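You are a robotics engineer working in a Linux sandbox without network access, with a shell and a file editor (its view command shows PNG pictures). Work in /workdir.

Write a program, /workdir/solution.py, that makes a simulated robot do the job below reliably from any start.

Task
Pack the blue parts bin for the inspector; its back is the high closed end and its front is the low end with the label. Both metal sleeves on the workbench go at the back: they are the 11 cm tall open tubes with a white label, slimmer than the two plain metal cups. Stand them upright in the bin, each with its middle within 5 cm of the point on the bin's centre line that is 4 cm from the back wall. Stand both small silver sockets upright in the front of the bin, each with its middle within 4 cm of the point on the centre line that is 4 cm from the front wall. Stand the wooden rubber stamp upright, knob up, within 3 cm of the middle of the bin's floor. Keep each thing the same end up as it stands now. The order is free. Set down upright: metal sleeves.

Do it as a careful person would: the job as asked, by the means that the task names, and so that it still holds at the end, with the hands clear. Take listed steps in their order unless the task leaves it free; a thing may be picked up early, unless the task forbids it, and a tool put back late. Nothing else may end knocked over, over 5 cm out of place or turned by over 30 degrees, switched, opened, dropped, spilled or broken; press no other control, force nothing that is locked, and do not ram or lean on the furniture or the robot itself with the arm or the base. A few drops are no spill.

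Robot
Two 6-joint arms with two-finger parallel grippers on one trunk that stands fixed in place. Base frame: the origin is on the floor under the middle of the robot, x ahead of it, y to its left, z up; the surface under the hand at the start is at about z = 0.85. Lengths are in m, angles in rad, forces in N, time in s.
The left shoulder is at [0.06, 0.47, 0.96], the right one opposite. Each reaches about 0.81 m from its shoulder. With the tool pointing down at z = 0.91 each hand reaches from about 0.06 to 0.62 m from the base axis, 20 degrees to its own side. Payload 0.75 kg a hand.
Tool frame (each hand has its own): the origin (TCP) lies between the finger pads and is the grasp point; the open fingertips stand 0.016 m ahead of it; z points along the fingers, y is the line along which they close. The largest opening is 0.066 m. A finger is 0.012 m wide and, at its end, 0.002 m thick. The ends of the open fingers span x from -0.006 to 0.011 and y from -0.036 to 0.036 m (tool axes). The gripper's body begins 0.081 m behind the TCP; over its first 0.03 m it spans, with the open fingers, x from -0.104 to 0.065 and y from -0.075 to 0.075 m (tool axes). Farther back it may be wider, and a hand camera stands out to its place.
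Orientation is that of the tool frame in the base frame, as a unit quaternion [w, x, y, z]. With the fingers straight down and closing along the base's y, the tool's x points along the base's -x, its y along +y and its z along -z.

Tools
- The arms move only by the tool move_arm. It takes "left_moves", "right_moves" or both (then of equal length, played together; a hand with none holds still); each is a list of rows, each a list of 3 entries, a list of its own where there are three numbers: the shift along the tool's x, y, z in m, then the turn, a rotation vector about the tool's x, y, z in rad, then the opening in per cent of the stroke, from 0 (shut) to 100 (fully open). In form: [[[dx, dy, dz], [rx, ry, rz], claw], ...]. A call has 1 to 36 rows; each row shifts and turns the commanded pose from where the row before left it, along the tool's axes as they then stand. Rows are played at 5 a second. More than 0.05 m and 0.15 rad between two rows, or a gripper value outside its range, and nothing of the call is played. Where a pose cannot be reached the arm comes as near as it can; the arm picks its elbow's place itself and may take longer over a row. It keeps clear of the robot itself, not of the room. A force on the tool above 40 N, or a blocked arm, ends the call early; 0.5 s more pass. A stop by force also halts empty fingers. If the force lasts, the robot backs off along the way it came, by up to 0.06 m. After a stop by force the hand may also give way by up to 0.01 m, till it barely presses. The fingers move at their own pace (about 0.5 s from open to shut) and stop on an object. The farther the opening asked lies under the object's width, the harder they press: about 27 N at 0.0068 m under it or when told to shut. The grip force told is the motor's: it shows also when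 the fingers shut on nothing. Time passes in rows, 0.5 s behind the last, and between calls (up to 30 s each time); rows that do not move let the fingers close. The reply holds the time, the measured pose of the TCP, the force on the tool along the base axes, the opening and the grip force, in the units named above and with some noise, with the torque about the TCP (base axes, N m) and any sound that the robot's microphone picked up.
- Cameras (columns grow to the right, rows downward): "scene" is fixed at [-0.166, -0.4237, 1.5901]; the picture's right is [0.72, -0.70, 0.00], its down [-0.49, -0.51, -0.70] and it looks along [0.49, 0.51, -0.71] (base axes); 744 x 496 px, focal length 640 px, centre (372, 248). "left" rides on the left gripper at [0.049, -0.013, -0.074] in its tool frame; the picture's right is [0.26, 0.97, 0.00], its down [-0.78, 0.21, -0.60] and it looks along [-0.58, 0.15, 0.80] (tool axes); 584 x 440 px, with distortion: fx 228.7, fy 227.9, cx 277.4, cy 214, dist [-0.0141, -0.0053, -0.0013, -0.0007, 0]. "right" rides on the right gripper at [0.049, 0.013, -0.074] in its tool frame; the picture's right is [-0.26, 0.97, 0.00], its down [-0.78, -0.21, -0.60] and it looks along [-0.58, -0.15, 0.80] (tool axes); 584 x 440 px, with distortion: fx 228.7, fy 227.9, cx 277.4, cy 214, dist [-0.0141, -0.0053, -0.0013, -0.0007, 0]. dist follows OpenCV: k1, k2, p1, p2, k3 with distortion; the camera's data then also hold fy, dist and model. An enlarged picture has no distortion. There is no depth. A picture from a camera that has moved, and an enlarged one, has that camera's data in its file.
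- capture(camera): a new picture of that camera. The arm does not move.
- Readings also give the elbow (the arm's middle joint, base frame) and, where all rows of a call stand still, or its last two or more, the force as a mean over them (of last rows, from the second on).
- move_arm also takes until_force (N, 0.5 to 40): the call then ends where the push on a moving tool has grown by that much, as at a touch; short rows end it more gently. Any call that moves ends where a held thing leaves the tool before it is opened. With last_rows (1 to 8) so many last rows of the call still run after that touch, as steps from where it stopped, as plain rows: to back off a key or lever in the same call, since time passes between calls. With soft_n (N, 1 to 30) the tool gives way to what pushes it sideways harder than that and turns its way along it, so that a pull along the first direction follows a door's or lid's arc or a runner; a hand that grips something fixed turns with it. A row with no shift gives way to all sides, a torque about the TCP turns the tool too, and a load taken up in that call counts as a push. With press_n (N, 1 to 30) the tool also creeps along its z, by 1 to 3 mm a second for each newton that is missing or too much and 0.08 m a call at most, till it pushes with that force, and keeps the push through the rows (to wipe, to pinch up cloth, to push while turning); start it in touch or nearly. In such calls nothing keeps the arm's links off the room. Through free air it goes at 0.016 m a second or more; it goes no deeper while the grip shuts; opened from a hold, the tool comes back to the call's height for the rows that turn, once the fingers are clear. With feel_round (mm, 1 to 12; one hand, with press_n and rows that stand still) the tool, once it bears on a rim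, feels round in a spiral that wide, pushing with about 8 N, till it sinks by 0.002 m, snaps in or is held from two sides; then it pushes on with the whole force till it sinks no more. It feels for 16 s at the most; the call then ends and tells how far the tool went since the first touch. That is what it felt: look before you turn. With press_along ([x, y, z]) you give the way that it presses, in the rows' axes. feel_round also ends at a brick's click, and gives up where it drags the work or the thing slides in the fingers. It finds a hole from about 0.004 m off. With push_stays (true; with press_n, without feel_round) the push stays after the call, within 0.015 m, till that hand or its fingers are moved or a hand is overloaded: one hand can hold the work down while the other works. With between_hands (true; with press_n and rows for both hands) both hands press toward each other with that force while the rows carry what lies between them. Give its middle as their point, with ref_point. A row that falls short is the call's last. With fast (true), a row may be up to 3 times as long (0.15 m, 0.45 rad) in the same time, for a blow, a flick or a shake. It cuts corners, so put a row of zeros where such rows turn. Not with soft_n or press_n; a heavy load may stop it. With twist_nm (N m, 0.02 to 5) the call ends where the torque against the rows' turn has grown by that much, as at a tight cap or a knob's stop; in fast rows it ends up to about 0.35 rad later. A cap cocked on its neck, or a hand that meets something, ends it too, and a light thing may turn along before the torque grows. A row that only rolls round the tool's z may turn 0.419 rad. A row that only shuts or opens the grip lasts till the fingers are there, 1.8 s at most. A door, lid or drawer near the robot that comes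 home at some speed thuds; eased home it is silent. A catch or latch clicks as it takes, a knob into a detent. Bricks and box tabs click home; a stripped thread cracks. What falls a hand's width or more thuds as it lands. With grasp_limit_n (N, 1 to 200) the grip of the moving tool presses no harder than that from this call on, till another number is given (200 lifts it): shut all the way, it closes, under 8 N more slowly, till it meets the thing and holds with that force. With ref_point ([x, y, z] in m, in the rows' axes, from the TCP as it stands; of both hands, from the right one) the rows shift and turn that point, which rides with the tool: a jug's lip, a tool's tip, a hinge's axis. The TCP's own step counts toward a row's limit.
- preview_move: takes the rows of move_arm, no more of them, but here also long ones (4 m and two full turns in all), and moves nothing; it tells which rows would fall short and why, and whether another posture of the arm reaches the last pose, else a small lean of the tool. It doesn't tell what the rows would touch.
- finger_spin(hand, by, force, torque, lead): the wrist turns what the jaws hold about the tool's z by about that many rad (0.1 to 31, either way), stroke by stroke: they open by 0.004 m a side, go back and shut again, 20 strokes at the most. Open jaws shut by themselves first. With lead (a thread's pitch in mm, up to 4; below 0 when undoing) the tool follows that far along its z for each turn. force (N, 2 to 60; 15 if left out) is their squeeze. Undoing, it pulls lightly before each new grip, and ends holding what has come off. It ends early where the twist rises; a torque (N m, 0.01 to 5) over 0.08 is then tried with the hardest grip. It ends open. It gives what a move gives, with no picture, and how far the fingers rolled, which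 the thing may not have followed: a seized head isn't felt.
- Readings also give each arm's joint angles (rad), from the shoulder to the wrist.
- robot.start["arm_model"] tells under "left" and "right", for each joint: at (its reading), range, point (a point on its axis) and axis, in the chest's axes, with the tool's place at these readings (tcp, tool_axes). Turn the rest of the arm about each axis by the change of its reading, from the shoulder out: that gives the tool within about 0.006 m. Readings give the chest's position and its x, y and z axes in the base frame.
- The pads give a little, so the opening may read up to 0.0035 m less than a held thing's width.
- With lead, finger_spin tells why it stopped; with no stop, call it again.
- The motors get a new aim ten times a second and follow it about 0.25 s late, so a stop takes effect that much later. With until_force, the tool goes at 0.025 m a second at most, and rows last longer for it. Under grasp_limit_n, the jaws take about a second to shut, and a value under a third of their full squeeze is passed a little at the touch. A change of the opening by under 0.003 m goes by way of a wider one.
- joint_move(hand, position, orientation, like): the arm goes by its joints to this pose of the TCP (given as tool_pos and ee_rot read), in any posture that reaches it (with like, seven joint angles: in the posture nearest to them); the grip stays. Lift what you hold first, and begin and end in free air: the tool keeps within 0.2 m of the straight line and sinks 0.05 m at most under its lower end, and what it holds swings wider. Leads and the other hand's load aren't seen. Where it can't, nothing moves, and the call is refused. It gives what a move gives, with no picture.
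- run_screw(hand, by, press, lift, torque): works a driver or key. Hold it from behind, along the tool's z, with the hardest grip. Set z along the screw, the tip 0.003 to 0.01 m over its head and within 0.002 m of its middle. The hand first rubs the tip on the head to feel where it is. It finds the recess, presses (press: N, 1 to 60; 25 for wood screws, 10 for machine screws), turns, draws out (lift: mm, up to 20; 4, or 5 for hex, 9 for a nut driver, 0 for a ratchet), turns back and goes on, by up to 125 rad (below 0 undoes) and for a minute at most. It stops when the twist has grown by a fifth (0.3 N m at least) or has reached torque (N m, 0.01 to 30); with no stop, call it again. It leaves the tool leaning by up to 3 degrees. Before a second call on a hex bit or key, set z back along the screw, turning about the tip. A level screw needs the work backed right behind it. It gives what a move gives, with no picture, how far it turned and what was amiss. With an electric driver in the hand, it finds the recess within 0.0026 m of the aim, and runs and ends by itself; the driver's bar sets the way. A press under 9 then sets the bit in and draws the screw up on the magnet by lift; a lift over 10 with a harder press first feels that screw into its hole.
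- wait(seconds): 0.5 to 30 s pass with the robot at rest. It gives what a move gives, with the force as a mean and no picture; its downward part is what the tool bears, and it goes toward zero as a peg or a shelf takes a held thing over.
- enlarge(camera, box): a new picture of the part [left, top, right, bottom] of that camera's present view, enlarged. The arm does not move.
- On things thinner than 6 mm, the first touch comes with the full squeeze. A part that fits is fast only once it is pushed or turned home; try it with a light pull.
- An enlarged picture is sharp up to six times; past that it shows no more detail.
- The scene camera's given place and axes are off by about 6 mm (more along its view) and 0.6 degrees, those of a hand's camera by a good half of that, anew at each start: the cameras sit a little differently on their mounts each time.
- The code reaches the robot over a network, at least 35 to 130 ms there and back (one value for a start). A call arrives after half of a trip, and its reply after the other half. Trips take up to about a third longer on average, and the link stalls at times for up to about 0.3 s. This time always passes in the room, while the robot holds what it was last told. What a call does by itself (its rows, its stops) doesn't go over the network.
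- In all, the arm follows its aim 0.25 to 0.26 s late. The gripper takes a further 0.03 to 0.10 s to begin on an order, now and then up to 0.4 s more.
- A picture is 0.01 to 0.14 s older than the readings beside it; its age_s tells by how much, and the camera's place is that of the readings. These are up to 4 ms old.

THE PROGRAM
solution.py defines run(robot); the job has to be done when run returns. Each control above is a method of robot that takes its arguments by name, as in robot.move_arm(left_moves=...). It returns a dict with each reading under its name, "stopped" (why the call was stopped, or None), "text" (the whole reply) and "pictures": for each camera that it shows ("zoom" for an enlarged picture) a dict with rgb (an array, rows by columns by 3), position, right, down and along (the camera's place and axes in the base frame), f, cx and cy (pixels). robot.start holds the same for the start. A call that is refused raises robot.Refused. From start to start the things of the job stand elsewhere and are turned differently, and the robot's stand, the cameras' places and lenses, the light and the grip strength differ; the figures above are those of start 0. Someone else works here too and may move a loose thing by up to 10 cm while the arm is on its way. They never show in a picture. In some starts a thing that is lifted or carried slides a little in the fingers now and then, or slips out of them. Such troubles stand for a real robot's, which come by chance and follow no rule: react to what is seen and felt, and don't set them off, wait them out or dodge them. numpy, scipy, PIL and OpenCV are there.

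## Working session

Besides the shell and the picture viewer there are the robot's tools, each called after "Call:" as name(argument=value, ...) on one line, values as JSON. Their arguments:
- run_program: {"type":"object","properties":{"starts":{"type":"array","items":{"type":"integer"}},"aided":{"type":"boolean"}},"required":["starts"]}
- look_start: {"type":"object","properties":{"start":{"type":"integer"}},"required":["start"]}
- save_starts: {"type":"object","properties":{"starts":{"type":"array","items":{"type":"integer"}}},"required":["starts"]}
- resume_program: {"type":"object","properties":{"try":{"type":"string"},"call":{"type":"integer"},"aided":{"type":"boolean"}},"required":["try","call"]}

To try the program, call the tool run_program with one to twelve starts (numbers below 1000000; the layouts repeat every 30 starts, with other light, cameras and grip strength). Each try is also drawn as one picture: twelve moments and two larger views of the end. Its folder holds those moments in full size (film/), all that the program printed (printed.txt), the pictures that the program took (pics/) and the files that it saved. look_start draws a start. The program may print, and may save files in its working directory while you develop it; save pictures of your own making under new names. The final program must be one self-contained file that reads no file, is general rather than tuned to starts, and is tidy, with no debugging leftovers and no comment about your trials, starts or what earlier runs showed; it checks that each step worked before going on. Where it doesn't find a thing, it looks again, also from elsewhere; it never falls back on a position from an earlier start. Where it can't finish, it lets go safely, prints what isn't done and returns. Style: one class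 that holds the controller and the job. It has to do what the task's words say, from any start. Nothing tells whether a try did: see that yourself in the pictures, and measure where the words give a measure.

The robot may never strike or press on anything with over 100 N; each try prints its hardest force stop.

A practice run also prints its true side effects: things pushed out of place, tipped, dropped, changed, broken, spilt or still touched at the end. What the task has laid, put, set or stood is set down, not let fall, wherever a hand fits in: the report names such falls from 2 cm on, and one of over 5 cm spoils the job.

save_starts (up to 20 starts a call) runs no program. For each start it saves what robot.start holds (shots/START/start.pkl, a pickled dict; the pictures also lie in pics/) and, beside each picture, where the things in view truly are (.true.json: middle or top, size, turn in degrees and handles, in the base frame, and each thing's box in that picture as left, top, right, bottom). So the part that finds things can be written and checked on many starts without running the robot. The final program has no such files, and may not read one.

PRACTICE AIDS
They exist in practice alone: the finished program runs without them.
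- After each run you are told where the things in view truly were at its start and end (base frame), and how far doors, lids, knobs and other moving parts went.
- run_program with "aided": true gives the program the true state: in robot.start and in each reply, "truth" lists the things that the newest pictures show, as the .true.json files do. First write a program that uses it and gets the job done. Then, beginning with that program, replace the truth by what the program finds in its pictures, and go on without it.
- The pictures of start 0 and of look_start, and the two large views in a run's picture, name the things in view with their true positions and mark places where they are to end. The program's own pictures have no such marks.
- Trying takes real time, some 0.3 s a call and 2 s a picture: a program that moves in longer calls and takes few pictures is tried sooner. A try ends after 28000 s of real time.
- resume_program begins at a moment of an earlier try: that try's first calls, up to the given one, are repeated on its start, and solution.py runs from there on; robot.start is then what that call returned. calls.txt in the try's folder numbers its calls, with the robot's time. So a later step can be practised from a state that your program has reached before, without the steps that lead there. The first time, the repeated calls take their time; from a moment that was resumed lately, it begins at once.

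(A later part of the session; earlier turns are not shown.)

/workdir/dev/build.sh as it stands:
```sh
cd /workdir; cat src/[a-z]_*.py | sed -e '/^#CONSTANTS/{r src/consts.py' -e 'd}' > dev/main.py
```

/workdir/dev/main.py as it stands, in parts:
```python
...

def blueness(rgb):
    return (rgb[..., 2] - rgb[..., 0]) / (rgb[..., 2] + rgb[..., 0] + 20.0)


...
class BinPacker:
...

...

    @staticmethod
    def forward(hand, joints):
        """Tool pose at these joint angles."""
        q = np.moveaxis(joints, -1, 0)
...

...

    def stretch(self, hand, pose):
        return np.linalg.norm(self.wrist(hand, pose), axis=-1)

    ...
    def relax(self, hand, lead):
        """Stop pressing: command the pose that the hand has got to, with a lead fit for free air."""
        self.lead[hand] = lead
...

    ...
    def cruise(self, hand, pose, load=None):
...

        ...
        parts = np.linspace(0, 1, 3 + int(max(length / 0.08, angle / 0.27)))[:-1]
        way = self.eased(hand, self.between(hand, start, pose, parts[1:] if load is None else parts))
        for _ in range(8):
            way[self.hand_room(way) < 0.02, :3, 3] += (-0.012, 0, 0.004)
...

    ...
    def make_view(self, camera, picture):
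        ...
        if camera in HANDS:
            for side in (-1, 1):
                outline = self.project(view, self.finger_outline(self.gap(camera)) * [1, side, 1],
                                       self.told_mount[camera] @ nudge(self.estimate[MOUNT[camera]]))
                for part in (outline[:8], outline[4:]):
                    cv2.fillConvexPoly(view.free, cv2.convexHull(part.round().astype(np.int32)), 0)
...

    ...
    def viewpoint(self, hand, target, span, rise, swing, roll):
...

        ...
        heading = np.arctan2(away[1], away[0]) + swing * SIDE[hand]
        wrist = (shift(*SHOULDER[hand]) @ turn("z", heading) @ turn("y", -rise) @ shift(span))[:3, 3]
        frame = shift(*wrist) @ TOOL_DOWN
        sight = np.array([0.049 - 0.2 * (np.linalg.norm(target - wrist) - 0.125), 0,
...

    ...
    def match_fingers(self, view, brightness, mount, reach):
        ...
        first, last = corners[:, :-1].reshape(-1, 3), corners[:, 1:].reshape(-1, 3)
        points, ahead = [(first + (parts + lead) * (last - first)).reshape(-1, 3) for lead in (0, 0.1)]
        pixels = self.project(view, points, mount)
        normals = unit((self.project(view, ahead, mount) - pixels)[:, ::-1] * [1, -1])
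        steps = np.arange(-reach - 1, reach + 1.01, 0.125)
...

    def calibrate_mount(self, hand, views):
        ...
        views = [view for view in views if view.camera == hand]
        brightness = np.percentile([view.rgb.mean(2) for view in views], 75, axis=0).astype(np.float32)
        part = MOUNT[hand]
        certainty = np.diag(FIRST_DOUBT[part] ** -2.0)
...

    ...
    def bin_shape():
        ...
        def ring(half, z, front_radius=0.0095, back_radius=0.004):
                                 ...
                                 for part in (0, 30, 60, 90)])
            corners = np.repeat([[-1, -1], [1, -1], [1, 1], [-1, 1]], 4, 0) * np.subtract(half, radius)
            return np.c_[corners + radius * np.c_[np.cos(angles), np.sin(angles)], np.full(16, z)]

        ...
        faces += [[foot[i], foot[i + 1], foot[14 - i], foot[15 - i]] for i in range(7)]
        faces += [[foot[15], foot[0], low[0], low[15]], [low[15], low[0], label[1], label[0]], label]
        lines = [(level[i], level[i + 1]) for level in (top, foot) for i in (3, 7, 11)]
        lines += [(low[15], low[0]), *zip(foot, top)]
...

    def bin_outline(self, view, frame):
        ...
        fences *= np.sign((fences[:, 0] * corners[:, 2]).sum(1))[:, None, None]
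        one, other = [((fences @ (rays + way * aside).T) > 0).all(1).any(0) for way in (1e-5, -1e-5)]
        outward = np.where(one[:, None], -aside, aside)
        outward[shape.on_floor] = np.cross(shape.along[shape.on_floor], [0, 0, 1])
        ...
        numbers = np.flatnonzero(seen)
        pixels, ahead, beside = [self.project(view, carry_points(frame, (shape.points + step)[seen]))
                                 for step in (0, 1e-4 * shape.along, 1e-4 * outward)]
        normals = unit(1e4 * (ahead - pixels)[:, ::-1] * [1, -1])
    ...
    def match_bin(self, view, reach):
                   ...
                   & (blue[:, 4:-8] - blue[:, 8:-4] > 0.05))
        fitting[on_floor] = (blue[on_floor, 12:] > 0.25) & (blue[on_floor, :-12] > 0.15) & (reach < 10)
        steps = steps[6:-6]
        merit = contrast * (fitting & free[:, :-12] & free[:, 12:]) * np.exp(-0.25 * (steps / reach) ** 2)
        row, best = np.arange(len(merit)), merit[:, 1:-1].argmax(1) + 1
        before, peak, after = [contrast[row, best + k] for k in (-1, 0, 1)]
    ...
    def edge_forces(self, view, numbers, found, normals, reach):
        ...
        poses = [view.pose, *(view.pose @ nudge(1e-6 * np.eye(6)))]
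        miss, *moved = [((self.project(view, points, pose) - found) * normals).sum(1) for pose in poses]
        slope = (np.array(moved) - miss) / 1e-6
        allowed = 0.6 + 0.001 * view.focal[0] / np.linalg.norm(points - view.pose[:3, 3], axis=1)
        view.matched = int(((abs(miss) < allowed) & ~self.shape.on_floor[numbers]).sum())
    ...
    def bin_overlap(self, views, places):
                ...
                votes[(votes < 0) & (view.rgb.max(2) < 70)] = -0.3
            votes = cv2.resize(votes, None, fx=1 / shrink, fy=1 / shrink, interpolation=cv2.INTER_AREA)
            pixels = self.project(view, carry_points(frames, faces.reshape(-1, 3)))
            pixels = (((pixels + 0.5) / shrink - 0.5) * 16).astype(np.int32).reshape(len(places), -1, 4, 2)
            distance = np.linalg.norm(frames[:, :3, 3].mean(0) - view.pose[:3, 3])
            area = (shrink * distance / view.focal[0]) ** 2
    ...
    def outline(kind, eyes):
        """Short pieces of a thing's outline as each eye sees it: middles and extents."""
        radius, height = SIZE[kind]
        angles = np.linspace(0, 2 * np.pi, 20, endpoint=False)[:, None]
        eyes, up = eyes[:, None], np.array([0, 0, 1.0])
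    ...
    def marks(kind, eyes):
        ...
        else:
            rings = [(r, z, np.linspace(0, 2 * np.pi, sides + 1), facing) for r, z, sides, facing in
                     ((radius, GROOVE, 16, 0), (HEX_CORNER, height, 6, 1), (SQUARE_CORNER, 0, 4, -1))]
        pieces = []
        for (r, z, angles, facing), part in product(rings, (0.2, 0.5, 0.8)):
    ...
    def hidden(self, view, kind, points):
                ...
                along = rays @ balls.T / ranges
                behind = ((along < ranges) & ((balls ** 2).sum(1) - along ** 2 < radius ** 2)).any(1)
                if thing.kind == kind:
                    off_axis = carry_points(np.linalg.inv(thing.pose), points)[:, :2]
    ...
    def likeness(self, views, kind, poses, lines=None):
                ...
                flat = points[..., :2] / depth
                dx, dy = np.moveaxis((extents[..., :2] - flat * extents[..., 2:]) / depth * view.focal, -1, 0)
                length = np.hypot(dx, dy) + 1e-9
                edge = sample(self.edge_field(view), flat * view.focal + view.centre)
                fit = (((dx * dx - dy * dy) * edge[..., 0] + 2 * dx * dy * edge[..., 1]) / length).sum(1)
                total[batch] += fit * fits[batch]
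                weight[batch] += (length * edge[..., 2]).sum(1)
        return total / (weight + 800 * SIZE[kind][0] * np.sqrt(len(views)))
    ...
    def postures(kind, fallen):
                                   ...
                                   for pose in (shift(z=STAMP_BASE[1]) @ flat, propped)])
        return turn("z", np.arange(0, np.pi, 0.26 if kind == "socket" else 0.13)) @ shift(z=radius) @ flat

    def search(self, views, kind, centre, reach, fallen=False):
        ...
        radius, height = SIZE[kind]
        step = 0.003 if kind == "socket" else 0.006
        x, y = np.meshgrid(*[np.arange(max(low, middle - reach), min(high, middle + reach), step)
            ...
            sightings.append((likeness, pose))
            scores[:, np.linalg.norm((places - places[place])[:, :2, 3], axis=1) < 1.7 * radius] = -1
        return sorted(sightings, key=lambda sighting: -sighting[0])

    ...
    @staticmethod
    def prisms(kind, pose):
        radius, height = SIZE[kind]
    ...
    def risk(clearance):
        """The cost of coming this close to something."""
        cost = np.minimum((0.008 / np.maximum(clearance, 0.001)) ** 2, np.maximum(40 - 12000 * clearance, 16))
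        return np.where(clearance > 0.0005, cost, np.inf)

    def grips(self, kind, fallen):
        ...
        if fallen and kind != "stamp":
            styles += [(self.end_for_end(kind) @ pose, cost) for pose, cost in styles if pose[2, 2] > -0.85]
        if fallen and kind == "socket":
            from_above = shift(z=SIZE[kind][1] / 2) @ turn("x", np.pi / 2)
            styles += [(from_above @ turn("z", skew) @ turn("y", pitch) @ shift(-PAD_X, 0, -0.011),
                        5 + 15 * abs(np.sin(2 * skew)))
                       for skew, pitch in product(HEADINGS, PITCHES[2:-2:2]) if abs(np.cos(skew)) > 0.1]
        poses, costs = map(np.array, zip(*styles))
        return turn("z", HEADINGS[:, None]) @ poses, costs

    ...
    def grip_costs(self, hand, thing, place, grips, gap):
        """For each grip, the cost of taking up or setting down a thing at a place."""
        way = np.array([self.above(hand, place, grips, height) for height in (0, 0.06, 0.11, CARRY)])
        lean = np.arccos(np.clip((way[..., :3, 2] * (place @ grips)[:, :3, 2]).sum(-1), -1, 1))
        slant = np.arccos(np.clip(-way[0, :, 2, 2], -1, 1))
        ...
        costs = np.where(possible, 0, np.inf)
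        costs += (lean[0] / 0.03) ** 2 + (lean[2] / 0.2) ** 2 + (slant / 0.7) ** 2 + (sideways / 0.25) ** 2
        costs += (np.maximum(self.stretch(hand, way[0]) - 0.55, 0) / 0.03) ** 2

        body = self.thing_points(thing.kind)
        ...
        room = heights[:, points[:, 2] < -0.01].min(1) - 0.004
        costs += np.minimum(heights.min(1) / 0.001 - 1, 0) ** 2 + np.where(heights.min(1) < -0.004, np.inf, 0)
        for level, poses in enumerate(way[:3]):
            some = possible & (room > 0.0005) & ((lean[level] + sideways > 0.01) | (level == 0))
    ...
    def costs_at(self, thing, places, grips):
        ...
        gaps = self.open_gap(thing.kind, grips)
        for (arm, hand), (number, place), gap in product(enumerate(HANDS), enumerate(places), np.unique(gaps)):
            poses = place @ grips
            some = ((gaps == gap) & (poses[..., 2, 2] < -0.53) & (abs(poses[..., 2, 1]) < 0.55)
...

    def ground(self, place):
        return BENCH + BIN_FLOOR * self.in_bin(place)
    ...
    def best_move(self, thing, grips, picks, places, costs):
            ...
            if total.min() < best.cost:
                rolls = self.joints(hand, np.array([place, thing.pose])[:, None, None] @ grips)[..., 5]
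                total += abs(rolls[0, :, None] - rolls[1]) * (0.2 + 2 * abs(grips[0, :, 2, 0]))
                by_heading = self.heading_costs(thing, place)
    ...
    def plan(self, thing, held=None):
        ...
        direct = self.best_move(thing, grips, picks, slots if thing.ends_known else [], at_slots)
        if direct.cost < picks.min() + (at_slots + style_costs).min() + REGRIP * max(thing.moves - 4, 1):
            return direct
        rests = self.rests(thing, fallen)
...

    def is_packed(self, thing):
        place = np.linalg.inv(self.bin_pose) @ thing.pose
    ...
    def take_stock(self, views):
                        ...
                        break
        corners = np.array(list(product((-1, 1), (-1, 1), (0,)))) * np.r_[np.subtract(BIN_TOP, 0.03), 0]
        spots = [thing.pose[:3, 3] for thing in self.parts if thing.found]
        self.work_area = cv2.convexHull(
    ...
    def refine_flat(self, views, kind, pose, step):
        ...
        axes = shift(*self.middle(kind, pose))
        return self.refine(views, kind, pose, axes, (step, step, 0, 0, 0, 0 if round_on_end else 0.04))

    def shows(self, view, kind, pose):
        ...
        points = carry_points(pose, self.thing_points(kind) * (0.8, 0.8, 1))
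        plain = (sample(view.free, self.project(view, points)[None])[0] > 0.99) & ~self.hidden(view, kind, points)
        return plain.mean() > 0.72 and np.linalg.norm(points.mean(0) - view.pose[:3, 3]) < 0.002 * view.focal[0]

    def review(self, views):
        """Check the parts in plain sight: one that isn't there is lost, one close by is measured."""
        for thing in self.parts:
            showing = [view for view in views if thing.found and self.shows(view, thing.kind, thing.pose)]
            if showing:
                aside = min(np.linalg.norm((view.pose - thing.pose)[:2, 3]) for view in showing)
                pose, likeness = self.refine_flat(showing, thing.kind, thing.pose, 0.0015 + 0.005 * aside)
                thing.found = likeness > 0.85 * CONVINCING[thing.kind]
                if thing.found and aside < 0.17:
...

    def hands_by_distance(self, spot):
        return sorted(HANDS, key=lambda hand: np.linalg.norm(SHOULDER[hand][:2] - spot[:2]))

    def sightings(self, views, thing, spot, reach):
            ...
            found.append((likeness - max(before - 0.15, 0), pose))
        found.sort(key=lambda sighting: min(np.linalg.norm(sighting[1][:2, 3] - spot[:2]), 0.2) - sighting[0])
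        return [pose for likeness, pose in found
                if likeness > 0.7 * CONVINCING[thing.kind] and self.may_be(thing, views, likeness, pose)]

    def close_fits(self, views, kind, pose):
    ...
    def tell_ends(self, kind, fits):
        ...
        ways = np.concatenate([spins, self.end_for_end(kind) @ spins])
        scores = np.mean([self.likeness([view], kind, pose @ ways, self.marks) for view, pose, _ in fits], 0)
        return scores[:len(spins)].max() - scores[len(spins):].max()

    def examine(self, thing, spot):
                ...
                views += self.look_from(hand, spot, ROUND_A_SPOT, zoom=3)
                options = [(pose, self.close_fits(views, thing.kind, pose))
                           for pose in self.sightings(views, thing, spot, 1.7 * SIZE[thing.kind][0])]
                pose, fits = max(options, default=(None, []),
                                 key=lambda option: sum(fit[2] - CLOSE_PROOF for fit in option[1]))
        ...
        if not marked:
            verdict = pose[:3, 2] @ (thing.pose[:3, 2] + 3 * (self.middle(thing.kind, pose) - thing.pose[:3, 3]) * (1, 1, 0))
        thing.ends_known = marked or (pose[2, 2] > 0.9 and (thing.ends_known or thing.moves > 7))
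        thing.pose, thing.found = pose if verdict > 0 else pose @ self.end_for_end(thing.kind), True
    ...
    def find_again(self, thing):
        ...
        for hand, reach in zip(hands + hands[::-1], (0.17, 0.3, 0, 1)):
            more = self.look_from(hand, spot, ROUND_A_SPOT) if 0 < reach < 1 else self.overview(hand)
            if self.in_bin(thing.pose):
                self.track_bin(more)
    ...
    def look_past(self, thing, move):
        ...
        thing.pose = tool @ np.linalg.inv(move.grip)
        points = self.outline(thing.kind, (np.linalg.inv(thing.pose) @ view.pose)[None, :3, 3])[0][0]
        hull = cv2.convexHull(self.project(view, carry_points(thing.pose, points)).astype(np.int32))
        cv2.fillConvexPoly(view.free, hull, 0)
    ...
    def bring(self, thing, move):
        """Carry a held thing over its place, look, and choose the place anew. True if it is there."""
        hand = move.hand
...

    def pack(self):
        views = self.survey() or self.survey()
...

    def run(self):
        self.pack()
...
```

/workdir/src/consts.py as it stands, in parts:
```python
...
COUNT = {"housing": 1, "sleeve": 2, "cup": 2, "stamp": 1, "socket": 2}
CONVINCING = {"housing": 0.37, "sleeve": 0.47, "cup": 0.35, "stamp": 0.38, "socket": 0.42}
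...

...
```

```bash
cd /workdir; cp -r src /tmp/src_before; cp dev/main.py /tmp/main_before.py; python dev/p1.py 0 3 12 17 > /tmp/p1_before.txt; cd dev; python - <<'E'
from ed import *
sub('b_motion.py',
'"""Stop pressing: command the pose that the hand has got to, with a lead fit for free air."""',
'"""Stop pressing: command the pose that the hand has got to, with a lead for free air."""',
"""        way = self.eased(hand, self.between(hand, start, pose, parts[1:] if load is None else parts))
""","""        way = self.between(hand, start, pose, parts[1:] if load is None else parts)
        way = self.eased(hand, way)
""")
sub('c_pictures.py',
"""            for side in (-1, 1):
                outline = self.project(view, self.finger_outline(self.gap(camera)) * [1, side, 1],
                                       self.told_mount[camera] @ nudge(self.estimate[MOUNT[camera]]))
""","""            mount = self.told_mount[camera] @ nudge(self.estimate[MOUNT[camera]])
            finger = self.finger_outline(self.gap(camera))
            for side in (-1, 1):
                outline = self.project(view, finger * [1, side, 1], mount)
""",
"""        wrist = (shift(*SHOULDER[hand]) @ turn("z", heading) @ turn("y", -rise) @ shift(span))[:3, 3]
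""","""        wrist = SHOULDER[hand] + span * (turn("z", heading) @ turn("y", -rise))[:3, 0]
""",
"""        points, ahead = [(first + (parts + lead) * (last - first)).reshape(-1, 3) for lead in (0, 0.1)]
""","""        points, ahead = [(first + (parts + lead) * (last - first)).reshape(-1, 3)
                         for lead in (0, 0.1)]
""",
"""        brightness = np.percentile([view.rgb.mean(2) for view in views], 75, axis=0).astype(np.float32)
""","""        brightness = np.float32(np.percentile([view.rgb.mean(2) for view in views], 75, axis=0))
""",
"""            corners = np.repeat([[-1, -1], [1, -1], [1, 1], [-1, 1]], 4, 0) * np.subtract(half, radius)
""","""            corners = np.repeat([[-1, -1], [1, -1], [1, 1], [-1, 1]], 4, 0) * (half - radius)
""",
"""        faces += [[foot[15], foot[0], low[0], low[15]], [low[15], low[0], label[1], label[0]], label]
""","""        faces += [[foot[15], foot[0], low[0], low[15]], [low[15], low[0], *label[1::-1]], label]
""",
"""        one, other = [((fences @ (rays + way * aside).T) > 0).all(1).any(0) for way in (1e-5, -1e-5)]
""","""        one, other = [(fences @ (rays + way * aside).T > 0).all(1).any(0) for way in (1e-5, -1e-5)]
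""",
"""        pixels, ahead, beside = [self.project(view, carry_points(frame, (shape.points + step)[seen]))
""","""        pixels, ahead, beside = [self.project(view, carry_points(frame, shape.points + step)[seen])
""",
"""        fitting[on_floor] = (blue[on_floor, 12:] > 0.25) & (blue[on_floor, :-12] > 0.15) & (reach < 10)
        steps = steps[6:-6]
        merit = contrast * (fitting & free[:, :-12] & free[:, 12:]) * np.exp(-0.25 * (steps / reach) ** 2)
""","""        both_blue = (blue[:, 12:] > 0.25) & (blue[:, :-12] > 0.15)
        fitting[on_floor] = both_blue[on_floor] & (reach < 10)
        fitting &= free[:, :-12] & free[:, 12:]
        steps = steps[6:-6]
        merit = contrast * fitting * np.exp(-0.25 * (steps / reach) ** 2)
""",
"""        miss, *moved = [((self.project(view, points, pose) - found) * normals).sum(1) for pose in poses]
""","""        miss, *moved = [((self.project(view, points, pose) - found) * normals).sum(1)
                        for pose in poses]
""",
"""            votes = cv2.resize(votes, None, fx=1 / shrink, fy=1 / shrink, interpolation=cv2.INTER_AREA)
""","""            votes = cv2.resize(votes, None, None, 1 / shrink, 1 / shrink, cv2.INTER_AREA)
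""",
"""            pixels = (((pixels + 0.5) / shrink - 0.5) * 16).astype(np.int32).reshape(len(places), -1, 4, 2)
""","""            pixels = np.int32(((pixels + 0.5) / shrink - 0.5) * 16).reshape(len(places), -1, 4, 2)
""")
sub('consts.py',
"""         "stamp": ((-0.016, -0.008), (-0.011, 0, 0.011)), "sleeve": ((0.045, 0.05), (-0.034, 0.034))}
""","""         "stamp": ((-0.016, -0.008), (-0.011, 0, 0.011)),
         "sleeve": ((0.045, 0.05), (-0.034, 0.034))}
""",
"SLOTS = {","# The spots to choose from, as x and y values in the bin's frame.\nSLOTS = {",
"CONVINCING = {","# The likeness at which a thing counts as seen.\nCONVINCING = {")
sub('d_things.py',
"""            for side in (-1, 1):
                foot = radius * (part * toward + side * np.sqrt(1 - part ** 2) * np.cross(up, toward))
""","""            aside = np.sqrt(1 - part ** 2) * np.cross(up, toward)
            for side in (-1, 1):
                foot = radius * (part * toward + side * aside)
""",
"""            rings = [(r, z, np.linspace(0, 2 * np.pi, sides + 1), facing) for r, z, sides, facing in
                     ((radius, GROOVE, 16, 0), (HEX_CORNER, height, 6, 1), (SQUARE_CORNER, 0, 4, -1))]
""","""            rings = [(radius, GROOVE, np.linspace(0, 2 * np.pi, 17), 0),
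                     (HEX_CORNER, height, np.linspace(0, 2 * np.pi, 7), 1),
                     (SQUARE_CORNER, 0, np.linspace(0, 2 * np.pi, 5), -1)]
""",
"""                behind = ((along < ranges) & ((balls ** 2).sum(1) - along ** 2 < radius ** 2)).any(1)
""","""                pierced = (balls ** 2).sum(1) - along ** 2 < radius ** 2
                behind = (pierced & (along < ranges)).any(1)
""",
"""                dx, dy = np.moveaxis((extents[..., :2] - flat * extents[..., 2:]) / depth * view.focal, -1, 0)
""","""                strokes = (extents[..., :2] - flat * extents[..., 2:]) / depth * view.focal
                dx, dy = np.moveaxis(strokes, -1, 0)
""",
"""                fit = (((dx * dx - dy * dy) * edge[..., 0] + 2 * dx * dy * edge[..., 1]) / length).sum(1)
                total[batch] += fit * fits[batch]
""","""                fit = ((dx * dx - dy * dy) * edge[..., 0] + 2 * dx * dy * edge[..., 1]) / length
                total[batch] += fit.sum(1) * fits[batch]
""",
"""        return turn("z", np.arange(0, np.pi, 0.26 if kind == "socket" else 0.13)) @ shift(z=radius) @ flat
""","""        headings = np.arange(0, np.pi, 0.26 if kind == "socket" else 0.13)
        return turn("z", headings) @ shift(z=radius) @ flat
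""",
"""            scores[:, np.linalg.norm((places - places[place])[:, :2, 3], axis=1) < 1.7 * radius] = -1
""","""            away = np.linalg.norm((places - places[place])[:, :2, 3], axis=1)
            scores[:, away < 1.7 * SIZE[kind][0]] = -1
""",
"""        radius, height = SIZE[kind]
        step = 0.003""","""        step = 0.003""")
sub('e_plan.py',
"""        cost = np.minimum((0.008 / np.maximum(clearance, 0.001)) ** 2, np.maximum(40 - 12000 * clearance, 16))
""","""        cost = np.minimum((0.008 / np.maximum(clearance, 0.001)) ** 2,
                          np.maximum(40 - 12000 * clearance, 16))
""",
"""            styles += [(self.end_for_end(kind) @ pose, cost) for pose, cost in styles if pose[2, 2] > -0.85]
""","""            styles += [(self.end_for_end(kind) @ pose, cost)
                       for pose, cost in styles if pose[2, 2] > -0.85]
""",
"""                       for skew, pitch in product(HEADINGS, PITCHES[2:-2:2]) if abs(np.cos(skew)) > 0.1]
""","""                       for skew, pitch in product(HEADINGS, PITCHES[2:-2:2])
                       if abs(np.cos(skew)) > 0.1]
""",
"""        way = np.array([self.above(hand, place, grips, height) for height in (0, 0.06, 0.11, CARRY)])
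""","""        way = np.array([self.above(hand, place, grips, z) for z in (0, 0.06, 0.11, CARRY)])
""",
"""        costs += (lean[0] / 0.03) ** 2 + (lean[2] / 0.2) ** 2 + (slant / 0.7) ** 2 + (sideways / 0.25) ** 2
""","""        costs += (lean[0] / 0.03) ** 2 + (lean[2] / 0.2) ** 2
        costs += (slant / 0.7) ** 2 + (sideways / 0.25) ** 2
""",
"""        costs += np.minimum(heights.min(1) / 0.001 - 1, 0) ** 2 + np.where(heights.min(1) < -0.004, np.inf, 0)
""","""        tips = heights.min(1)
        costs += np.where(tips < -0.004, np.inf, np.minimum(tips / 0.001 - 1, 0) ** 2)
""",
"""        for (arm, hand), (number, place), gap in product(enumerate(HANDS), enumerate(places), np.unique(gaps)):
""","""        cases = product(enumerate(HANDS), enumerate(places), np.unique(gaps))
        for (arm, hand), (number, place), gap in cases:
""",
"""                rolls = self.joints(hand, np.array([place, thing.pose])[:, None, None] @ grips)[..., 5]
""","""                ends = np.array([place, thing.pose])[:, None, None] @ grips
                rolls = self.joints(hand, ends)[..., 5]
""",
"""        if direct.cost < picks.min() + (at_slots + style_costs).min() + REGRIP * max(thing.moves - 4, 1):
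""","""        at_best = picks.min() + (at_slots + style_costs).min()
        if direct.cost < at_best + REGRIP * max(thing.moves - 4, 1):
""")
sub('f_look.py',
"""        corners = np.array(list(product((-1, 1), (-1, 1), (0,)))) * np.r_[np.subtract(BIN_TOP, 0.03), 0]
""","""        corners = np.array(list(product((-1, 1), (-1, 1), (0,)))) * (np.r_[BIN_TOP, 0] - 0.03)
""",
"""        return self.refine(views, kind, pose, axes, (step, step, 0, 0, 0, 0 if round_on_end else 0.04))
""","""        spin = 0 if round_on_end else 0.04
        return self.refine(views, kind, pose, axes, (step, step, 0, 0, 0, spin))
""",
"""        plain = (sample(view.free, self.project(view, points)[None])[0] > 0.99) & ~self.hidden(view, kind, points)
        return plain.mean() > 0.72 and np.linalg.norm(points.mean(0) - view.pose[:3, 3]) < 0.002 * view.focal[0]
""","""        free = sample(view.free, self.project(view, points)[None])[0] > 0.99
        near = np.linalg.norm(points.mean(0) - view.pose[:3, 3]) < 0.002 * view.focal[0]
        return near and (free & ~self.hidden(view, kind, points)).mean() > 0.72
""",
'''"""Check the parts in plain sight: one that isn't there is lost, one close by is measured."""''',
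'''"""Check the parts in plain sight: one that isn't there is lost, a near one is measured."""''',
"""            showing = [view for view in views if thing.found and self.shows(view, thing.kind, thing.pose)]
""","""            showing = [view for view in views
                       if thing.found and self.shows(view, thing.kind, thing.pose)]
""",
"""                pose, likeness = self.refine_flat(showing, thing.kind, thing.pose, 0.0015 + 0.005 * aside)
""","""                step = 0.0015 + 0.005 * aside
                pose, likeness = self.refine_flat(showing, thing.kind, thing.pose, step)
""",
"""        found.sort(key=lambda sighting: min(np.linalg.norm(sighting[1][:2, 3] - spot[:2]), 0.2) - sighting[0])
        return [pose for likeness, pose in found
                if likeness > 0.7 * CONVINCING[thing.kind] and self.may_be(thing, views, likeness, pose)]
""","""        found.sort(key=lambda seen: min(np.linalg.norm(seen[1][:2, 3] - spot[:2]), 0.2) - seen[0])
        return [pose for likeness, pose in found if likeness > 0.7 * CONVINCING[thing.kind]
                and self.may_be(thing, views, likeness, pose)]
""",
"""        scores = np.mean([self.likeness([view], kind, pose @ ways, self.marks) for view, pose, _ in fits], 0)
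""","""        scores = np.mean([self.likeness([view], kind, pose @ ways, self.marks)
                          for view, pose, _ in fits], 0)
""",
"""                options = [(pose, self.close_fits(views, thing.kind, pose))
                           for pose in self.sightings(views, thing, spot, 1.7 * SIZE[thing.kind][0])]
""","""                poses = self.sightings(views, thing, spot, 1.7 * SIZE[thing.kind][0])
                options = [(pose, self.close_fits(views, thing.kind, pose)) for pose in poses]
""",
"""            verdict = pose[:3, 2] @ (thing.pose[:3, 2] + 3 * (self.middle(thing.kind, pose) - thing.pose[:3, 3]) * (1, 1, 0))
""","""            away = (self.middle(thing.kind, pose) - thing.pose[:3, 3]) * (1, 1, 0)
            verdict = pose[:3, 2] @ (thing.pose[:3, 2] + 3 * away)
""",
"""            more = self.look_from(hand, spot, ROUND_A_SPOT) if 0 < reach < 1 else self.overview(hand)
""","""            nearby = 0 < reach < 1
            more = self.look_from(hand, spot, ROUND_A_SPOT) if nearby else self.overview(hand)
""",
"""    def hands_by_distance(self, spot):
""","""    @staticmethod
    def hands_by_distance(spot):
""")
sub('g_job.py',
"""        points = self.outline(thing.kind, (np.linalg.inv(thing.pose) @ view.pose)[None, :3, 3])[0][0]
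""","""        eye = (np.linalg.inv(thing.pose) @ view.pose)[:3, 3]
        points = self.outline(thing.kind, eye[None])[0][0]
""",
'"""Carry a held thing over its place, look, and choose the place anew. True if it is there."""',
'"""Carry a held thing over its place, look, and choose the place anew. True if there."""')
E
cd ..; sh dev/build.sh; grep -c '.\{101,\}' dev/main.py; python dev/p1.py 0 3 12 17; cat /tmp/p1_before.txt; python dev/t39.py 021_start110 021_start111; python dev/t37.py 021_start110
```

```text
0
 0 |so R 15 p-9 |so R 2 p-4 |st L 9 p22* |sl R 10 p-35* |sl R 5 p0*  t6
 3 |so L 14 p13(300,60) R 2 p-9 |so R 1 p-4 |st R 10 p22 |sl R 9 p-20* |sl R 5 p0*  t6
12 |so R 23 p-55(270,60) R 3 p-9 |so R 2 p-4 |st R 9 p22 |sl R 5 p22* |sl R 5 p13*  t6
17 |so R 18 p-45(360,-300) R 3 p-9 |so R 2 p0 |st L 27 p0(360,180) R 22 p55(360,-330) R 2 p7 |sl L 10 p-20** |sl R 7 p-27*  t11
 0 |so R 15 p-9 |so R 2 p-4 |st L 9 p22* |sl R 10 p-35* |sl R 5 p0*  t5
 3 |so L 14 p13(300,60) R 2 p-9 |so R 1 p-4 |st R 10 p22 |sl R 9 p-20* |sl R 5 p0*  t6
12 |so R 23 p-55(270,60) R 3 p-9 |so R 2 p-4 |st R 9 p22 |sl R 5 p22* |sl R 5 p13*  t6
17 |so R 18 p-45(360,-300) R 3 p-9 |so R 2 p0 |st L 27 p0(360,180) R 22 p55(360,-330) R 2 p7 |sl L 10 p-20** |sl R 7 p-27*  t10
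021_start110 d0.0  |sl 0.71/0.27 0.67/0.28 0.48/0.61 0.43/0.49 |st 0.59 0.12 0.08 |so 0.76 0.62 0.28 0.27
021_start111 d0.0  |sl 0.70/0.32 0.65/0.32 0.44/0.59 0.37/0.47 |st 0.64 0.17 0.13 |so 0.69 0.67 0.28 0.27
15 time 0.38
socket 4 rms 1.47 >4: 0 >8: 0 min l 0.77
stamp 4 rms 0.40 >4: 0 >8: 0 min l 0.78
sleeve 7 rms 1.53 >4: 0 >8: 0 min l 0.71
```

```bash
cd /workdir/dev; python - <<'E'
from ed import *
def doc(f,head,text,ind=8):
    sub(f,head+'\n',head+'\n'+' '*ind+'"""'+text+'"""\n')
doc('a_head.py','def blueness(rgb):','From -1 for red to 1 for blue.',4)
doc('b_motion.py','    def stretch(self, hand, pose):',"The wrist's distance from the shoulder.")
doc('e_plan.py','    def prisms(kind, pose):',"A thing as an obstacle.")
doc('e_plan.py','    def ground(self, place):',"The height of the bench, or of the bin's floor, at a place.")
doc('e_plan.py','    def is_packed(self, thing):',"Whether a part has been set down and stands upright where the job wants it.")
doc('g_job.py','    def pack(self):',"Find everything, then move the parts and inspect the bin till nothing is left to do.")
doc('g_job.py','    def run(self):',"Do the job, take the hands clear and tell what isn't done.")
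E
cd ..; sh dev/build.sh; grep -c '.\{101,\}' dev/main.py; python dev/p1.py 1 2
```

```text
0
 1 |so L 3 p-14 |so R 1 p-4 |st L 3 p13 |sl L 7 p-35* |sl R 5 p13*  t3
 2 |so R 3 p-9 |so R 1 p-4 |st L 5 p22 |sl L 8 p35* |sl R 5 p-27*  t3
```

Call:
run_program(starts=[122,123,124,127,129,131,132,133,134,135,137,138], aided=true)

```text
start 122: the program ran to its end; ended at 378 s after 255 calls; force stops 0; side effects: none; picture: runs/022_start122/film.png
truly, at the start (base frame, m): socket middle [0.264, 0.022, 0.864], turned 67.0 degrees; parts bin top [0.321, -0.098, 0.854], turned -95.0 degrees; socket middle [0.282, -0.405, 0.864], turned -138.0 degrees; rubber stamp middle [0.417, 0.259, 0.889], turned -90.0 degrees; metal sleeve middle [0.388, 0.184, 0.905], turned 178.0 degrees; metal sleeve middle [0.369, -0.281, 0.905], turned 75.0 degrees; parts bin middle [0.321, -0.098, 0.912], turned -95.0 degrees; filter housing middle [0.605, 0.165, 0.995], turned -86.0 degrees; scouring pad middle [0.545, -0.255, 0.855]; filter bowl middle [0.54, 0.375, 0.91], turned -90.0 degrees; dust cap middle [0.57, -0.53, 0.858], turned -90.0 degrees; filter bowl middle [0.65, 0.39, 0.91], turned -90.0 degrees; sander trigger middle [0.751, -0.293, 0.902], turned to -0.0 degrees (shut 0.0, open 6.0); belt sander middle [0.669, -0.332, 0.868], turned -90.0 degrees
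truly, at the end (base frame, m): socket middle [0.259, -0.112, 0.868], turned 62.0 degrees; parts bin top [0.318, -0.098, 0.854], turned -95.0 degrees; socket middle [0.266, -0.077, 0.868], turned -80.0 degrees; rubber stamp middle [0.304, -0.11, 0.893], turned -112.0 degrees; metal sleeve middle [0.36, -0.139, 0.909], turned 159.0 degrees; metal sleeve middle [0.367, -0.063, 0.909], turned 99.0 degrees; filter bowl middle [0.54, 0.375, 0.91], turned -90.0 degrees; dust cap middle [0.57, -0.53, 0.858], turned -90.0 degrees
truly, parts that move: sander trigger turns from 0 (shut) to 6 (open) degrees: -0 at the start, -0 to -0 on the way, -0 at the end

The bin is packed. cpu 36

start 123: the program ran to its end; ended at 441 s after 299 calls; force stops 0; side effects: none; picture: runs/022_start123/film.png
truly, at the start (base frame, m): socket middle [0.326, 0.043, 0.864], turned 97.0 degrees; parts bin top [0.42, -0.1, 0.854], turned -90.0 degrees; socket middle [0.327, -0.393, 0.864], turned 121.0 degrees; rubber stamp middle [0.298, 0.122, 0.889], turned -90.0 degrees; metal sleeve middle [0.417, 0.025, 0.905], turned 94.0 degrees; metal sleeve middle [0.493, -0.31, 0.905], turned -3.0 degrees; parts bin middle [0.42, -0.1, 0.912], turned -90.0 degrees; scouring pad middle [0.595, -0.255, 0.855]; filter housing middle [0.655, 0.165, 0.995], turned -86.0 degrees
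truly, at the end (base frame, m): socket middle [0.362, -0.129, 0.868], turned 33.0 degrees; parts bin top [0.42, -0.1, 0.854], turned -90.0 degrees; socket middle [0.365, -0.085, 0.868], turned 146.0 degrees; rubber stamp middle [0.414, -0.086, 0.893], turned -44.0 degrees; metal sleeve middle [0.465, -0.065, 0.909], turned 78.0 degrees; metal sleeve middle [0.468, -0.132, 0.909], turned 13.0 degrees; dust cap middle [0.62, -0.53, 0.858], turned -90.0 degrees
truly, parts that move: sander trigger turns from 0 (shut) to 6 (open) degrees: -0 at the start, -0 to -0 on the way, -0 at the end

The bin is packed. cpu 45

start 124: the program ran to its end; ended at 511 s after 336 calls; force stops 0; side effects: none; picture: runs/022_start124/film.png
truly, at the start (base frame, m): socket middle [0.264, -0.001, 0.864], turned -12.0 degrees; parts bin top [0.37, -0.1, 0.854], turned -90.0 degrees; socket middle [0.284, -0.315, 0.864], turned -127.0 degrees; rubber stamp middle [0.365, 0.315, 0.889], turned -90.0 degrees; metal sleeve middle [0.388, 0.065, 0.905], turned 88.0 degrees; metal sleeve middle [0.434, -0.32, 0.905], turned 83.0 degrees; parts bin middle [0.37, -0.1, 0.912], turned -90.0 degrees; filter housing middle [0.605, 0.165, 0.995], turned -86.0 degrees; scouring pad middle [0.545, -0.255, 0.855]; filter bowl middle [0.54, 0.375, 0.91], turned -90.0 degrees
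truly, at the end (base frame, m): socket middle [0.314, -0.121, 0.868], turned -30.0 degrees; parts bin top [0.37, -0.1, 0.854], turned -90.0 degrees; socket middle [0.313, -0.082, 0.868], turned -97.0 degrees; rubber stamp middle [0.353, -0.099, 0.893], turned 105.0 degrees; metal sleeve middle [0.417, -0.063, 0.909], turned 69.0 degrees; metal sleeve middle [0.412, -0.135, 0.909], turned 101.0 degrees; filter bowl middle [0.54, 0.375, 0.91], turned -90.0 degrees; sponge middle [0.54, 0.52, 0.866]; dust cap middle [0.57, -0.53, 0.858], turned -90.0 degrees
truly, parts that move: sander trigger turns from 0 (shut) to 6 (open) degrees: -0 at the start, -0 to -0 on the way, -0 at the end

The bin is packed. cpu 51

start 127: the program ran to its end; ended at 444 s after 301 calls; force stops 0; side effects: none; picture: runs/022_start127/film.png
truly, at the start (base frame, m): socket middle [0.272, 0.126, 0.864], turned -1.0 degrees; parts bin top [0.323, -0.046, 0.854], turned 10.0 degrees; socket middle [0.263, -0.23, 0.864], turned 126.0 degrees; rubber stamp middle [0.306, 0.349, 0.889], turned -90.0 degrees; metal sleeve middle [0.366, 0.133, 0.905], turned -99.0 degrees; metal sleeve middle [0.358, -0.229, 0.905], turned 176.0 degrees; parts bin middle [0.323, -0.046, 0.912], turned 10.0 degrees; scouring pad middle [0.545, -0.205, 0.855]; filter housing middle [0.605, 0.215, 0.995], turned -86.0 degrees; filter bowl middle [0.54, 0.425, 0.91], turned -90.0 degrees
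truly, at the end (base frame, m): socket middle [0.355, -0.096, 0.868], turned 70.0 degrees; parts bin top [0.323, -0.046, 0.854], turned 10.0 degrees; socket middle [0.302, -0.107, 0.868], turned -92.0 degrees; rubber stamp middle [0.324, -0.055, 0.893], turned -170.0 degrees; metal sleeve middle [0.283, -0.009, 0.909], turned 1.0 degrees; metal sleeve middle [0.35, 0.006, 0.909], turned -174.0 degrees; filter bowl middle [0.54, 0.425, 0.91], turned -90.0 degrees; sponge middle [0.54, 0.57, 0.866]; dust cap middle [0.57, -0.48, 0.858], turned -90.0 degrees
truly, parts that move: sander trigger turns from 0 (shut) to 6 (open) degrees: -0 at the start, -0 to -0 on the way, -0 at the end

The bin is packed. cpu 43

start 129: the program ran to its end; ended at 435 s after 281 calls; force stops 0; side effects: none; picture: runs/022_start129/film.png
truly, at the start (base frame, m): socket middle [0.282, 0.037, 0.864], turned -153.0 degrees; parts bin top [0.334, -0.097, 0.854], turned 92.0 degrees; socket middle [0.279, -0.408, 0.864], turned -5.0 degrees; rubber stamp middle [0.305, 0.321, 0.889], turned -90.0 degrees; metal sleeve middle [0.318, 0.143, 0.905], turned -177.0 degrees; metal sleeve middle [0.336, -0.229, 0.905], turned 85.0 degrees; parts bin middle [0.334, -0.097, 0.912], turned 92.0 degrees; scouring pad middle [0.545, -0.255, 0.855]; filter housing middle [0.605, 0.165, 0.995], turned -86.0 degrees; filter bowl middle [0.54, 0.375, 0.91], turned -90.0 degrees
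truly, at the end (base frame, m): socket middle [0.392, -0.119, 0.868], turned -148.0 degrees; parts bin top [0.334, -0.097, 0.854], turned 92.0 degrees; socket middle [0.389, -0.078, 0.868], turned 35.0 degrees; rubber stamp middle [0.345, -0.111, 0.893], turned -87.0 degrees; metal sleeve middle [0.293, -0.134, 0.909], turned 133.0 degrees; metal sleeve middle [0.291, -0.062, 0.909], turned 105.0 degrees; filter bowl middle [0.54, 0.375, 0.91], turned -90.0 degrees; dust cap middle [0.57, -0.53, 0.858], turned -90.0 degrees
truly, parts that move: sander trigger turns from 0 (shut) to 6 (open) degrees: -0 at the start, -0 to -0 on the way, -0 at the end
167 lost sleeve(318,141,905) err(-42,-87,0) T0; 167 take failed sleeve; 188 find_again True sleeve(360,227,905) err(-0,-1,0) T0
The bin is packed. cpu 42

start 131: the program ran to its end; ended at 568 s after 369 calls; force stops 0; side effects: none; picture: runs/022_start131/film.png
truly, at the start (base frame, m): socket middle [0.276, -0.01, 0.864], turned 143.0 degrees; parts bin top [0.392, -0.109, 0.854], turned 176.0 degrees; socket middle [0.278, -0.399, 0.864], turned -80.0 degrees; rubber stamp middle [0.296, 0.182, 0.889], turned -90.0 degrees; metal sleeve middle [0.367, 0.17, 0.905], turned -87.0 degrees; metal sleeve middle [0.409, -0.28, 0.905], turned 9.0 degrees; parts bin middle [0.392, -0.109, 0.912], turned 176.0 degrees; filter housing middle [0.605, 0.165, 0.995], turned -86.0 degrees; filter bowl middle [0.54, 0.375, 0.91], turned -90.0 degrees; scouring pad middle [0.545, -0.255, 0.855]; filter bowl middle [0.65, 0.39, 0.91], turned -90.0 degrees
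truly, at the end (base frame, m): socket middle [0.426, -0.052, 0.868], turned 137.0 degrees; parts bin top [0.392, -0.109, 0.854], turned 176.0 degrees; socket middle [0.38, -0.05, 0.868], turned -21.0 degrees; rubber stamp middle [0.396, -0.091, 0.893], turned -125.0 degrees; metal sleeve middle [0.423, -0.153, 0.909], turned -166.0 degrees; metal sleeve middle [0.356, -0.15, 0.909], turned -83.0 degrees; filter bowl middle [0.54, 0.375, 0.91], turned -90.0 degrees; sponge middle [0.54, 0.52, 0.866]; dust cap middle [0.57, -0.53, 0.858], turned -90.0 degrees
truly, parts that move: sander trigger turns from 0 (shut) to 6 (open) degrees: -0 at the start, -0 to -0 on the way, -0 at the end
97 take failed socket; 113 find_again True socket(308,-453,864) err(-2,-0,0) T0
The bin is packed. cpu 55

start 132: the program ran to its end; ended at 412 s after 298 calls; force stops 0; side effects: none; picture: runs/022_start132/film.png
truly, at the start (base frame, m): socket middle [0.295, 0.005, 0.864], turned 18.0 degrees; parts bin top [0.37, -0.1, 0.854], turned -90.0 degrees; socket middle [0.294, -0.258, 0.864], turned 102.0 degrees; rubber stamp middle [0.271, 0.132, 0.889], turned -90.0 degrees; metal sleeve middle [0.359, 0.037, 0.905], turned 9.0 degrees; metal sleeve middle [0.394, -0.307, 0.905], turned -11.0 degrees; parts bin middle [0.37, -0.1, 0.912], turned -90.0 degrees; filter housing middle [0.605, 0.165, 0.995], turned -86.0 degrees; scouring pad middle [0.545, -0.255, 0.855]; filter bowl middle [0.54, 0.375, 0.91], turned -90.0 degrees
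truly, at the end (base frame, m): socket middle [0.308, -0.122, 0.868], turned -34.0 degrees; parts bin top [0.365, -0.101, 0.854], turned -90.0 degrees; socket middle [0.312, -0.071, 0.868], turned 151.0 degrees; rubber stamp middle [0.352, -0.087, 0.893], turned -88.0 degrees; metal sleeve middle [0.412, -0.065, 0.909], turned -6.0 degrees; metal sleeve middle [0.409, -0.134, 0.909], turned 3.0 degrees; dust cap middle [0.57, -0.53, 0.858], turned -90.0 degrees
truly, parts that move: sander trigger turns from 0 (shut) to 6 (open) degrees: -0 at the start, -0 to -0 on the way, -0 at the end

The bin is packed. cpu 45

start 133: the program ran to its end; ended at 429 s after 299 calls; force stops 0; side effects: none; picture: runs/022_start133/film.png
truly, at the start (base frame, m): socket middle [0.298, 0.033, 0.864], turned -75.0 degrees; parts bin top [0.334, -0.085, 0.854], turned 86.0 degrees; socket middle [0.299, -0.333, 0.864], turned 70.0 degrees; rubber stamp middle [0.387, 0.327, 0.889], turned -90.0 degrees; metal sleeve middle [0.435, 0.097, 0.905], turned 176.0 degrees; metal sleeve middle [0.428, -0.235, 0.905], turned 164.0 degrees; parts bin middle [0.334, -0.085, 0.912], turned 86.0 degrees; scouring pad middle [0.545, -0.255, 0.855]; filter housing middle [0.605, 0.165, 0.995], turned -86.0 degrees
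truly, at the end (base frame, m): socket middle [0.394, -0.059, 0.868], turned -38.0 degrees; socket middle [0.39, -0.101, 0.868], turned 79.0 degrees; rubber stamp middle [0.341, -0.097, 0.893], turned -93.0 degrees; metal sleeve middle [0.29, -0.117, 0.909], turned 144.0 degrees; metal sleeve middle [0.292, -0.048, 0.909], turned -169.0 degrees; dust cap middle [0.57, -0.53, 0.858], turned -90.0 degrees
truly, parts that move: sander trigger turns from 0 (shut) to 6 (open) degrees: -0 at the start, -0 to -0 on the way, -0 at the end

The bin is packed. cpu 43

start 134: the program ran to its end; ended at 518 s after 335 calls; force stops 0; side effects: none; picture: runs/022_start134/film.png
truly, at the start (base frame, m): socket middle [0.271, 0.055, 0.864], turned -12.0 degrees; parts bin top [0.356, -0.101, 0.854], turned -177.0 degrees; socket middle [0.278, -0.331, 0.864], turned -17.0 degrees; rubber stamp middle [0.283, 0.334, 0.889], turned -90.0 degrees; metal sleeve middle [0.396, 0.178, 0.905], turned 161.0 degrees; metal sleeve middle [0.372, -0.27, 0.905], turned 95.0 degrees; parts bin middle [0.356, -0.101, 0.912], turned -177.0 degrees; scouring pad middle [0.545, -0.255, 0.855]; filter housing middle [0.605, 0.165, 0.995], turned -86.0 degrees; dust cap middle [0.57, -0.53, 0.858], turned -90.0 degrees; filter bowl middle [0.54, 0.375, 0.91], turned -90.0 degrees; sander trigger middle [0.751, -0.293, 0.902], turned to -0.0 degrees (shut 0.0, open 6.0); belt sander middle [0.669, -0.332, 0.868], turned -90.0 degrees
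truly, at the end (base frame, m): socket middle [0.381, -0.042, 0.868], turned 28.0 degrees; parts bin top [0.356, -0.099, 0.854], turned -177.0 degrees; socket middle [0.338, -0.044, 0.868], turned -3.0 degrees; rubber stamp middle [0.368, -0.089, 0.893], turned -147.0 degrees; metal sleeve middle [0.393, -0.142, 0.909], turned 104.0 degrees; metal sleeve middle [0.324, -0.146, 0.909], turned -1.0 degrees; filter bowl middle [0.54, 0.375, 0.91], turned -90.0 degrees; dust cap middle [0.57, -0.53, 0.858], turned -90.0 degrees
truly, parts that move: sander trigger turns from 0 (shut) to 6 (open) degrees: -0 at the start, -0 to -0 on the way, -0 at the end

The bin is packed. cpu 52

start 135: the program ran to its end; ended at 572 s after 382 calls; force stops 0; side effects: none; picture: runs/022_start135/film.png
truly, at the start (base frame, m): socket middle [0.302, 0.072, 0.864], turned -58.0 degrees; parts bin top [0.311, -0.118, 0.854], turned -114.0 degrees; socket middle [0.284, -0.34, 0.864], turned -109.0 degrees; rubber stamp middle [0.363, 0.322, 0.889], turned -90.0 degrees; metal sleeve middle [0.422, 0.129, 0.905], turned -180.0 degrees; metal sleeve middle [0.395, -0.303, 0.905], turned 78.0 degrees; parts bin middle [0.311, -0.118, 0.912], turned -114.0 degrees; scouring pad middle [0.545, -0.255, 0.855]; filter housing middle [0.605, 0.165, 0.995], turned -86.0 degrees; filter bowl middle [0.54, 0.375, 0.91], turned -90.0 degrees
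truly, at the end (base frame, m): socket middle [0.271, -0.069, 0.868], turned -57.0 degrees; parts bin top [0.311, -0.118, 0.854], turned -114.0 degrees; socket middle [0.251, -0.091, 0.868], turned -99.0 degrees; rubber stamp middle [0.294, -0.111, 0.893], turned 68.0 degrees; metal sleeve middle [0.337, -0.168, 0.909], turned -170.0 degrees; metal sleeve middle [0.367, -0.104, 0.909], turned 97.0 degrees; dust cap middle [0.57, -0.53, 0.858], turned -90.0 degrees
truly, parts that move: tare key slides from 0 (shut) to 2 (open) mm: -0 at the start, -0 to -0 on the way, -0 at the end; sander trigger turns from 0 (shut) to 6 (open) degrees: -0 at the start, -0 to -0 on the way, -0 at the end
144  in hand (-11,-6,1) 10 deg stamp(386,4,1059) tilt19 err(-2,-6,-1) T12
The bin is packed. cpu 61

start 137: the program ran to its end; ended at 592 s after 410 calls; force stops 0; side effects: none; picture: runs/022_start137/film.png
truly, at the start (base frame, m): socket middle [0.339, 0.131, 0.864], turned -46.0 degrees; parts bin top [0.404, -0.07, 0.854], turned -3.0 degrees; socket middle [0.356, -0.348, 0.864], turned -84.0 degrees; rubber stamp middle [0.342, 0.22, 0.889], turned -90.0 degrees; metal sleeve middle [0.485, 0.218, 0.905], turned 172.0 degrees; metal sleeve middle [0.394, -0.236, 0.905], turned -94.0 degrees; parts bin middle [0.404, -0.07, 0.912], turned -3.0 degrees; filter housing middle [0.655, 0.215, 0.995], turned -86.0 degrees; scouring pad middle [0.595, -0.205, 0.855]; filter bowl middle [0.59, 0.425, 0.91], turned -90.0 degrees
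truly, at the end (base frame, m): socket middle [0.424, -0.127, 0.868], turned -154.0 degrees; parts bin top [0.404, -0.07, 0.854], turned -3.0 degrees; socket middle [0.37, -0.125, 0.868], turned -42.0 degrees; rubber stamp middle [0.401, -0.083, 0.893], turned 0.0 degrees; metal sleeve middle [0.374, -0.022, 0.909], turned 153.0 degrees; metal sleeve middle [0.443, -0.026, 0.909], turned -143.0 degrees; filter bowl middle [0.59, 0.425, 0.91], turned -90.0 degrees; sponge middle [0.59, 0.57, 0.866]; dust cap middle [0.62, -0.48, 0.858], turned -90.0 degrees
truly, parts that move: sander trigger turns from 0 (shut) to 6 (open) degrees: -0 at the start, -0 to -0 on the way, -0 at the end
135 lost socket(355,-346,864) err(12,67,0) T0; 135 take failed socket; 149 find_again True socket(345,-412,864) err(2,0,0) T0
The bin is packed. cpu 59

start 138: the program ran to its end; ended at 431 s after 294 calls; force stops 0; side effects: none; picture: runs/022_start138/film.png
truly, at the start (base frame, m): socket middle [0.334, 0.088, 0.864], turned -162.0 degrees; parts bin top [0.371, -0.057, 0.854], turned 74.0 degrees; socket middle [0.316, -0.302, 0.864], turned 52.0 degrees; rubber stamp middle [0.299, 0.186, 0.889], turned -90.0 degrees; metal sleeve middle [0.456, 0.098, 0.905], turned -22.0 degrees; metal sleeve middle [0.466, -0.312, 0.905], turned 108.0 degrees; parts bin middle [0.371, -0.057, 0.912], turned 74.0 degrees; scouring pad middle [0.595, -0.205, 0.855]; filter housing middle [0.655, 0.215, 0.995], turned -86.0 degrees; dust cap middle [0.62, -0.48, 0.858], turned -90.0 degrees; filter bowl middle [0.59, 0.425, 0.91], turned -90.0 degrees; belt sander middle [0.719, -0.282, 0.868], turned -90.0 degrees; sander trigger middle [0.801, -0.243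, 0.902], turned to -0.0 degrees (shut 0.0, open 6.0)
truly, at the end (base frame, m): socket middle [0.419, -0.09, 0.868], turned -165.0 degrees; parts bin top [0.371, -0.057, 0.854], turned 74.0 degrees; socket middle [0.43, -0.055, 0.868], turned 67.0 degrees; rubber stamp middle [0.378, -0.073, 0.893], turned -105.0 degrees; metal sleeve middle [0.32, -0.08, 0.909], turned -52.0 degrees; metal sleeve middle [0.338, -0.01, 0.909], turned 152.0 degrees; dust cap middle [0.62, -0.48, 0.858], turned -90.0 degrees
truly, parts that move: sander trigger turns from 0 (shut) to 6 (open) degrees: -0 at the start, -0 to -0 on the way, -0 at the end

The bin is packed. cpu 42
```

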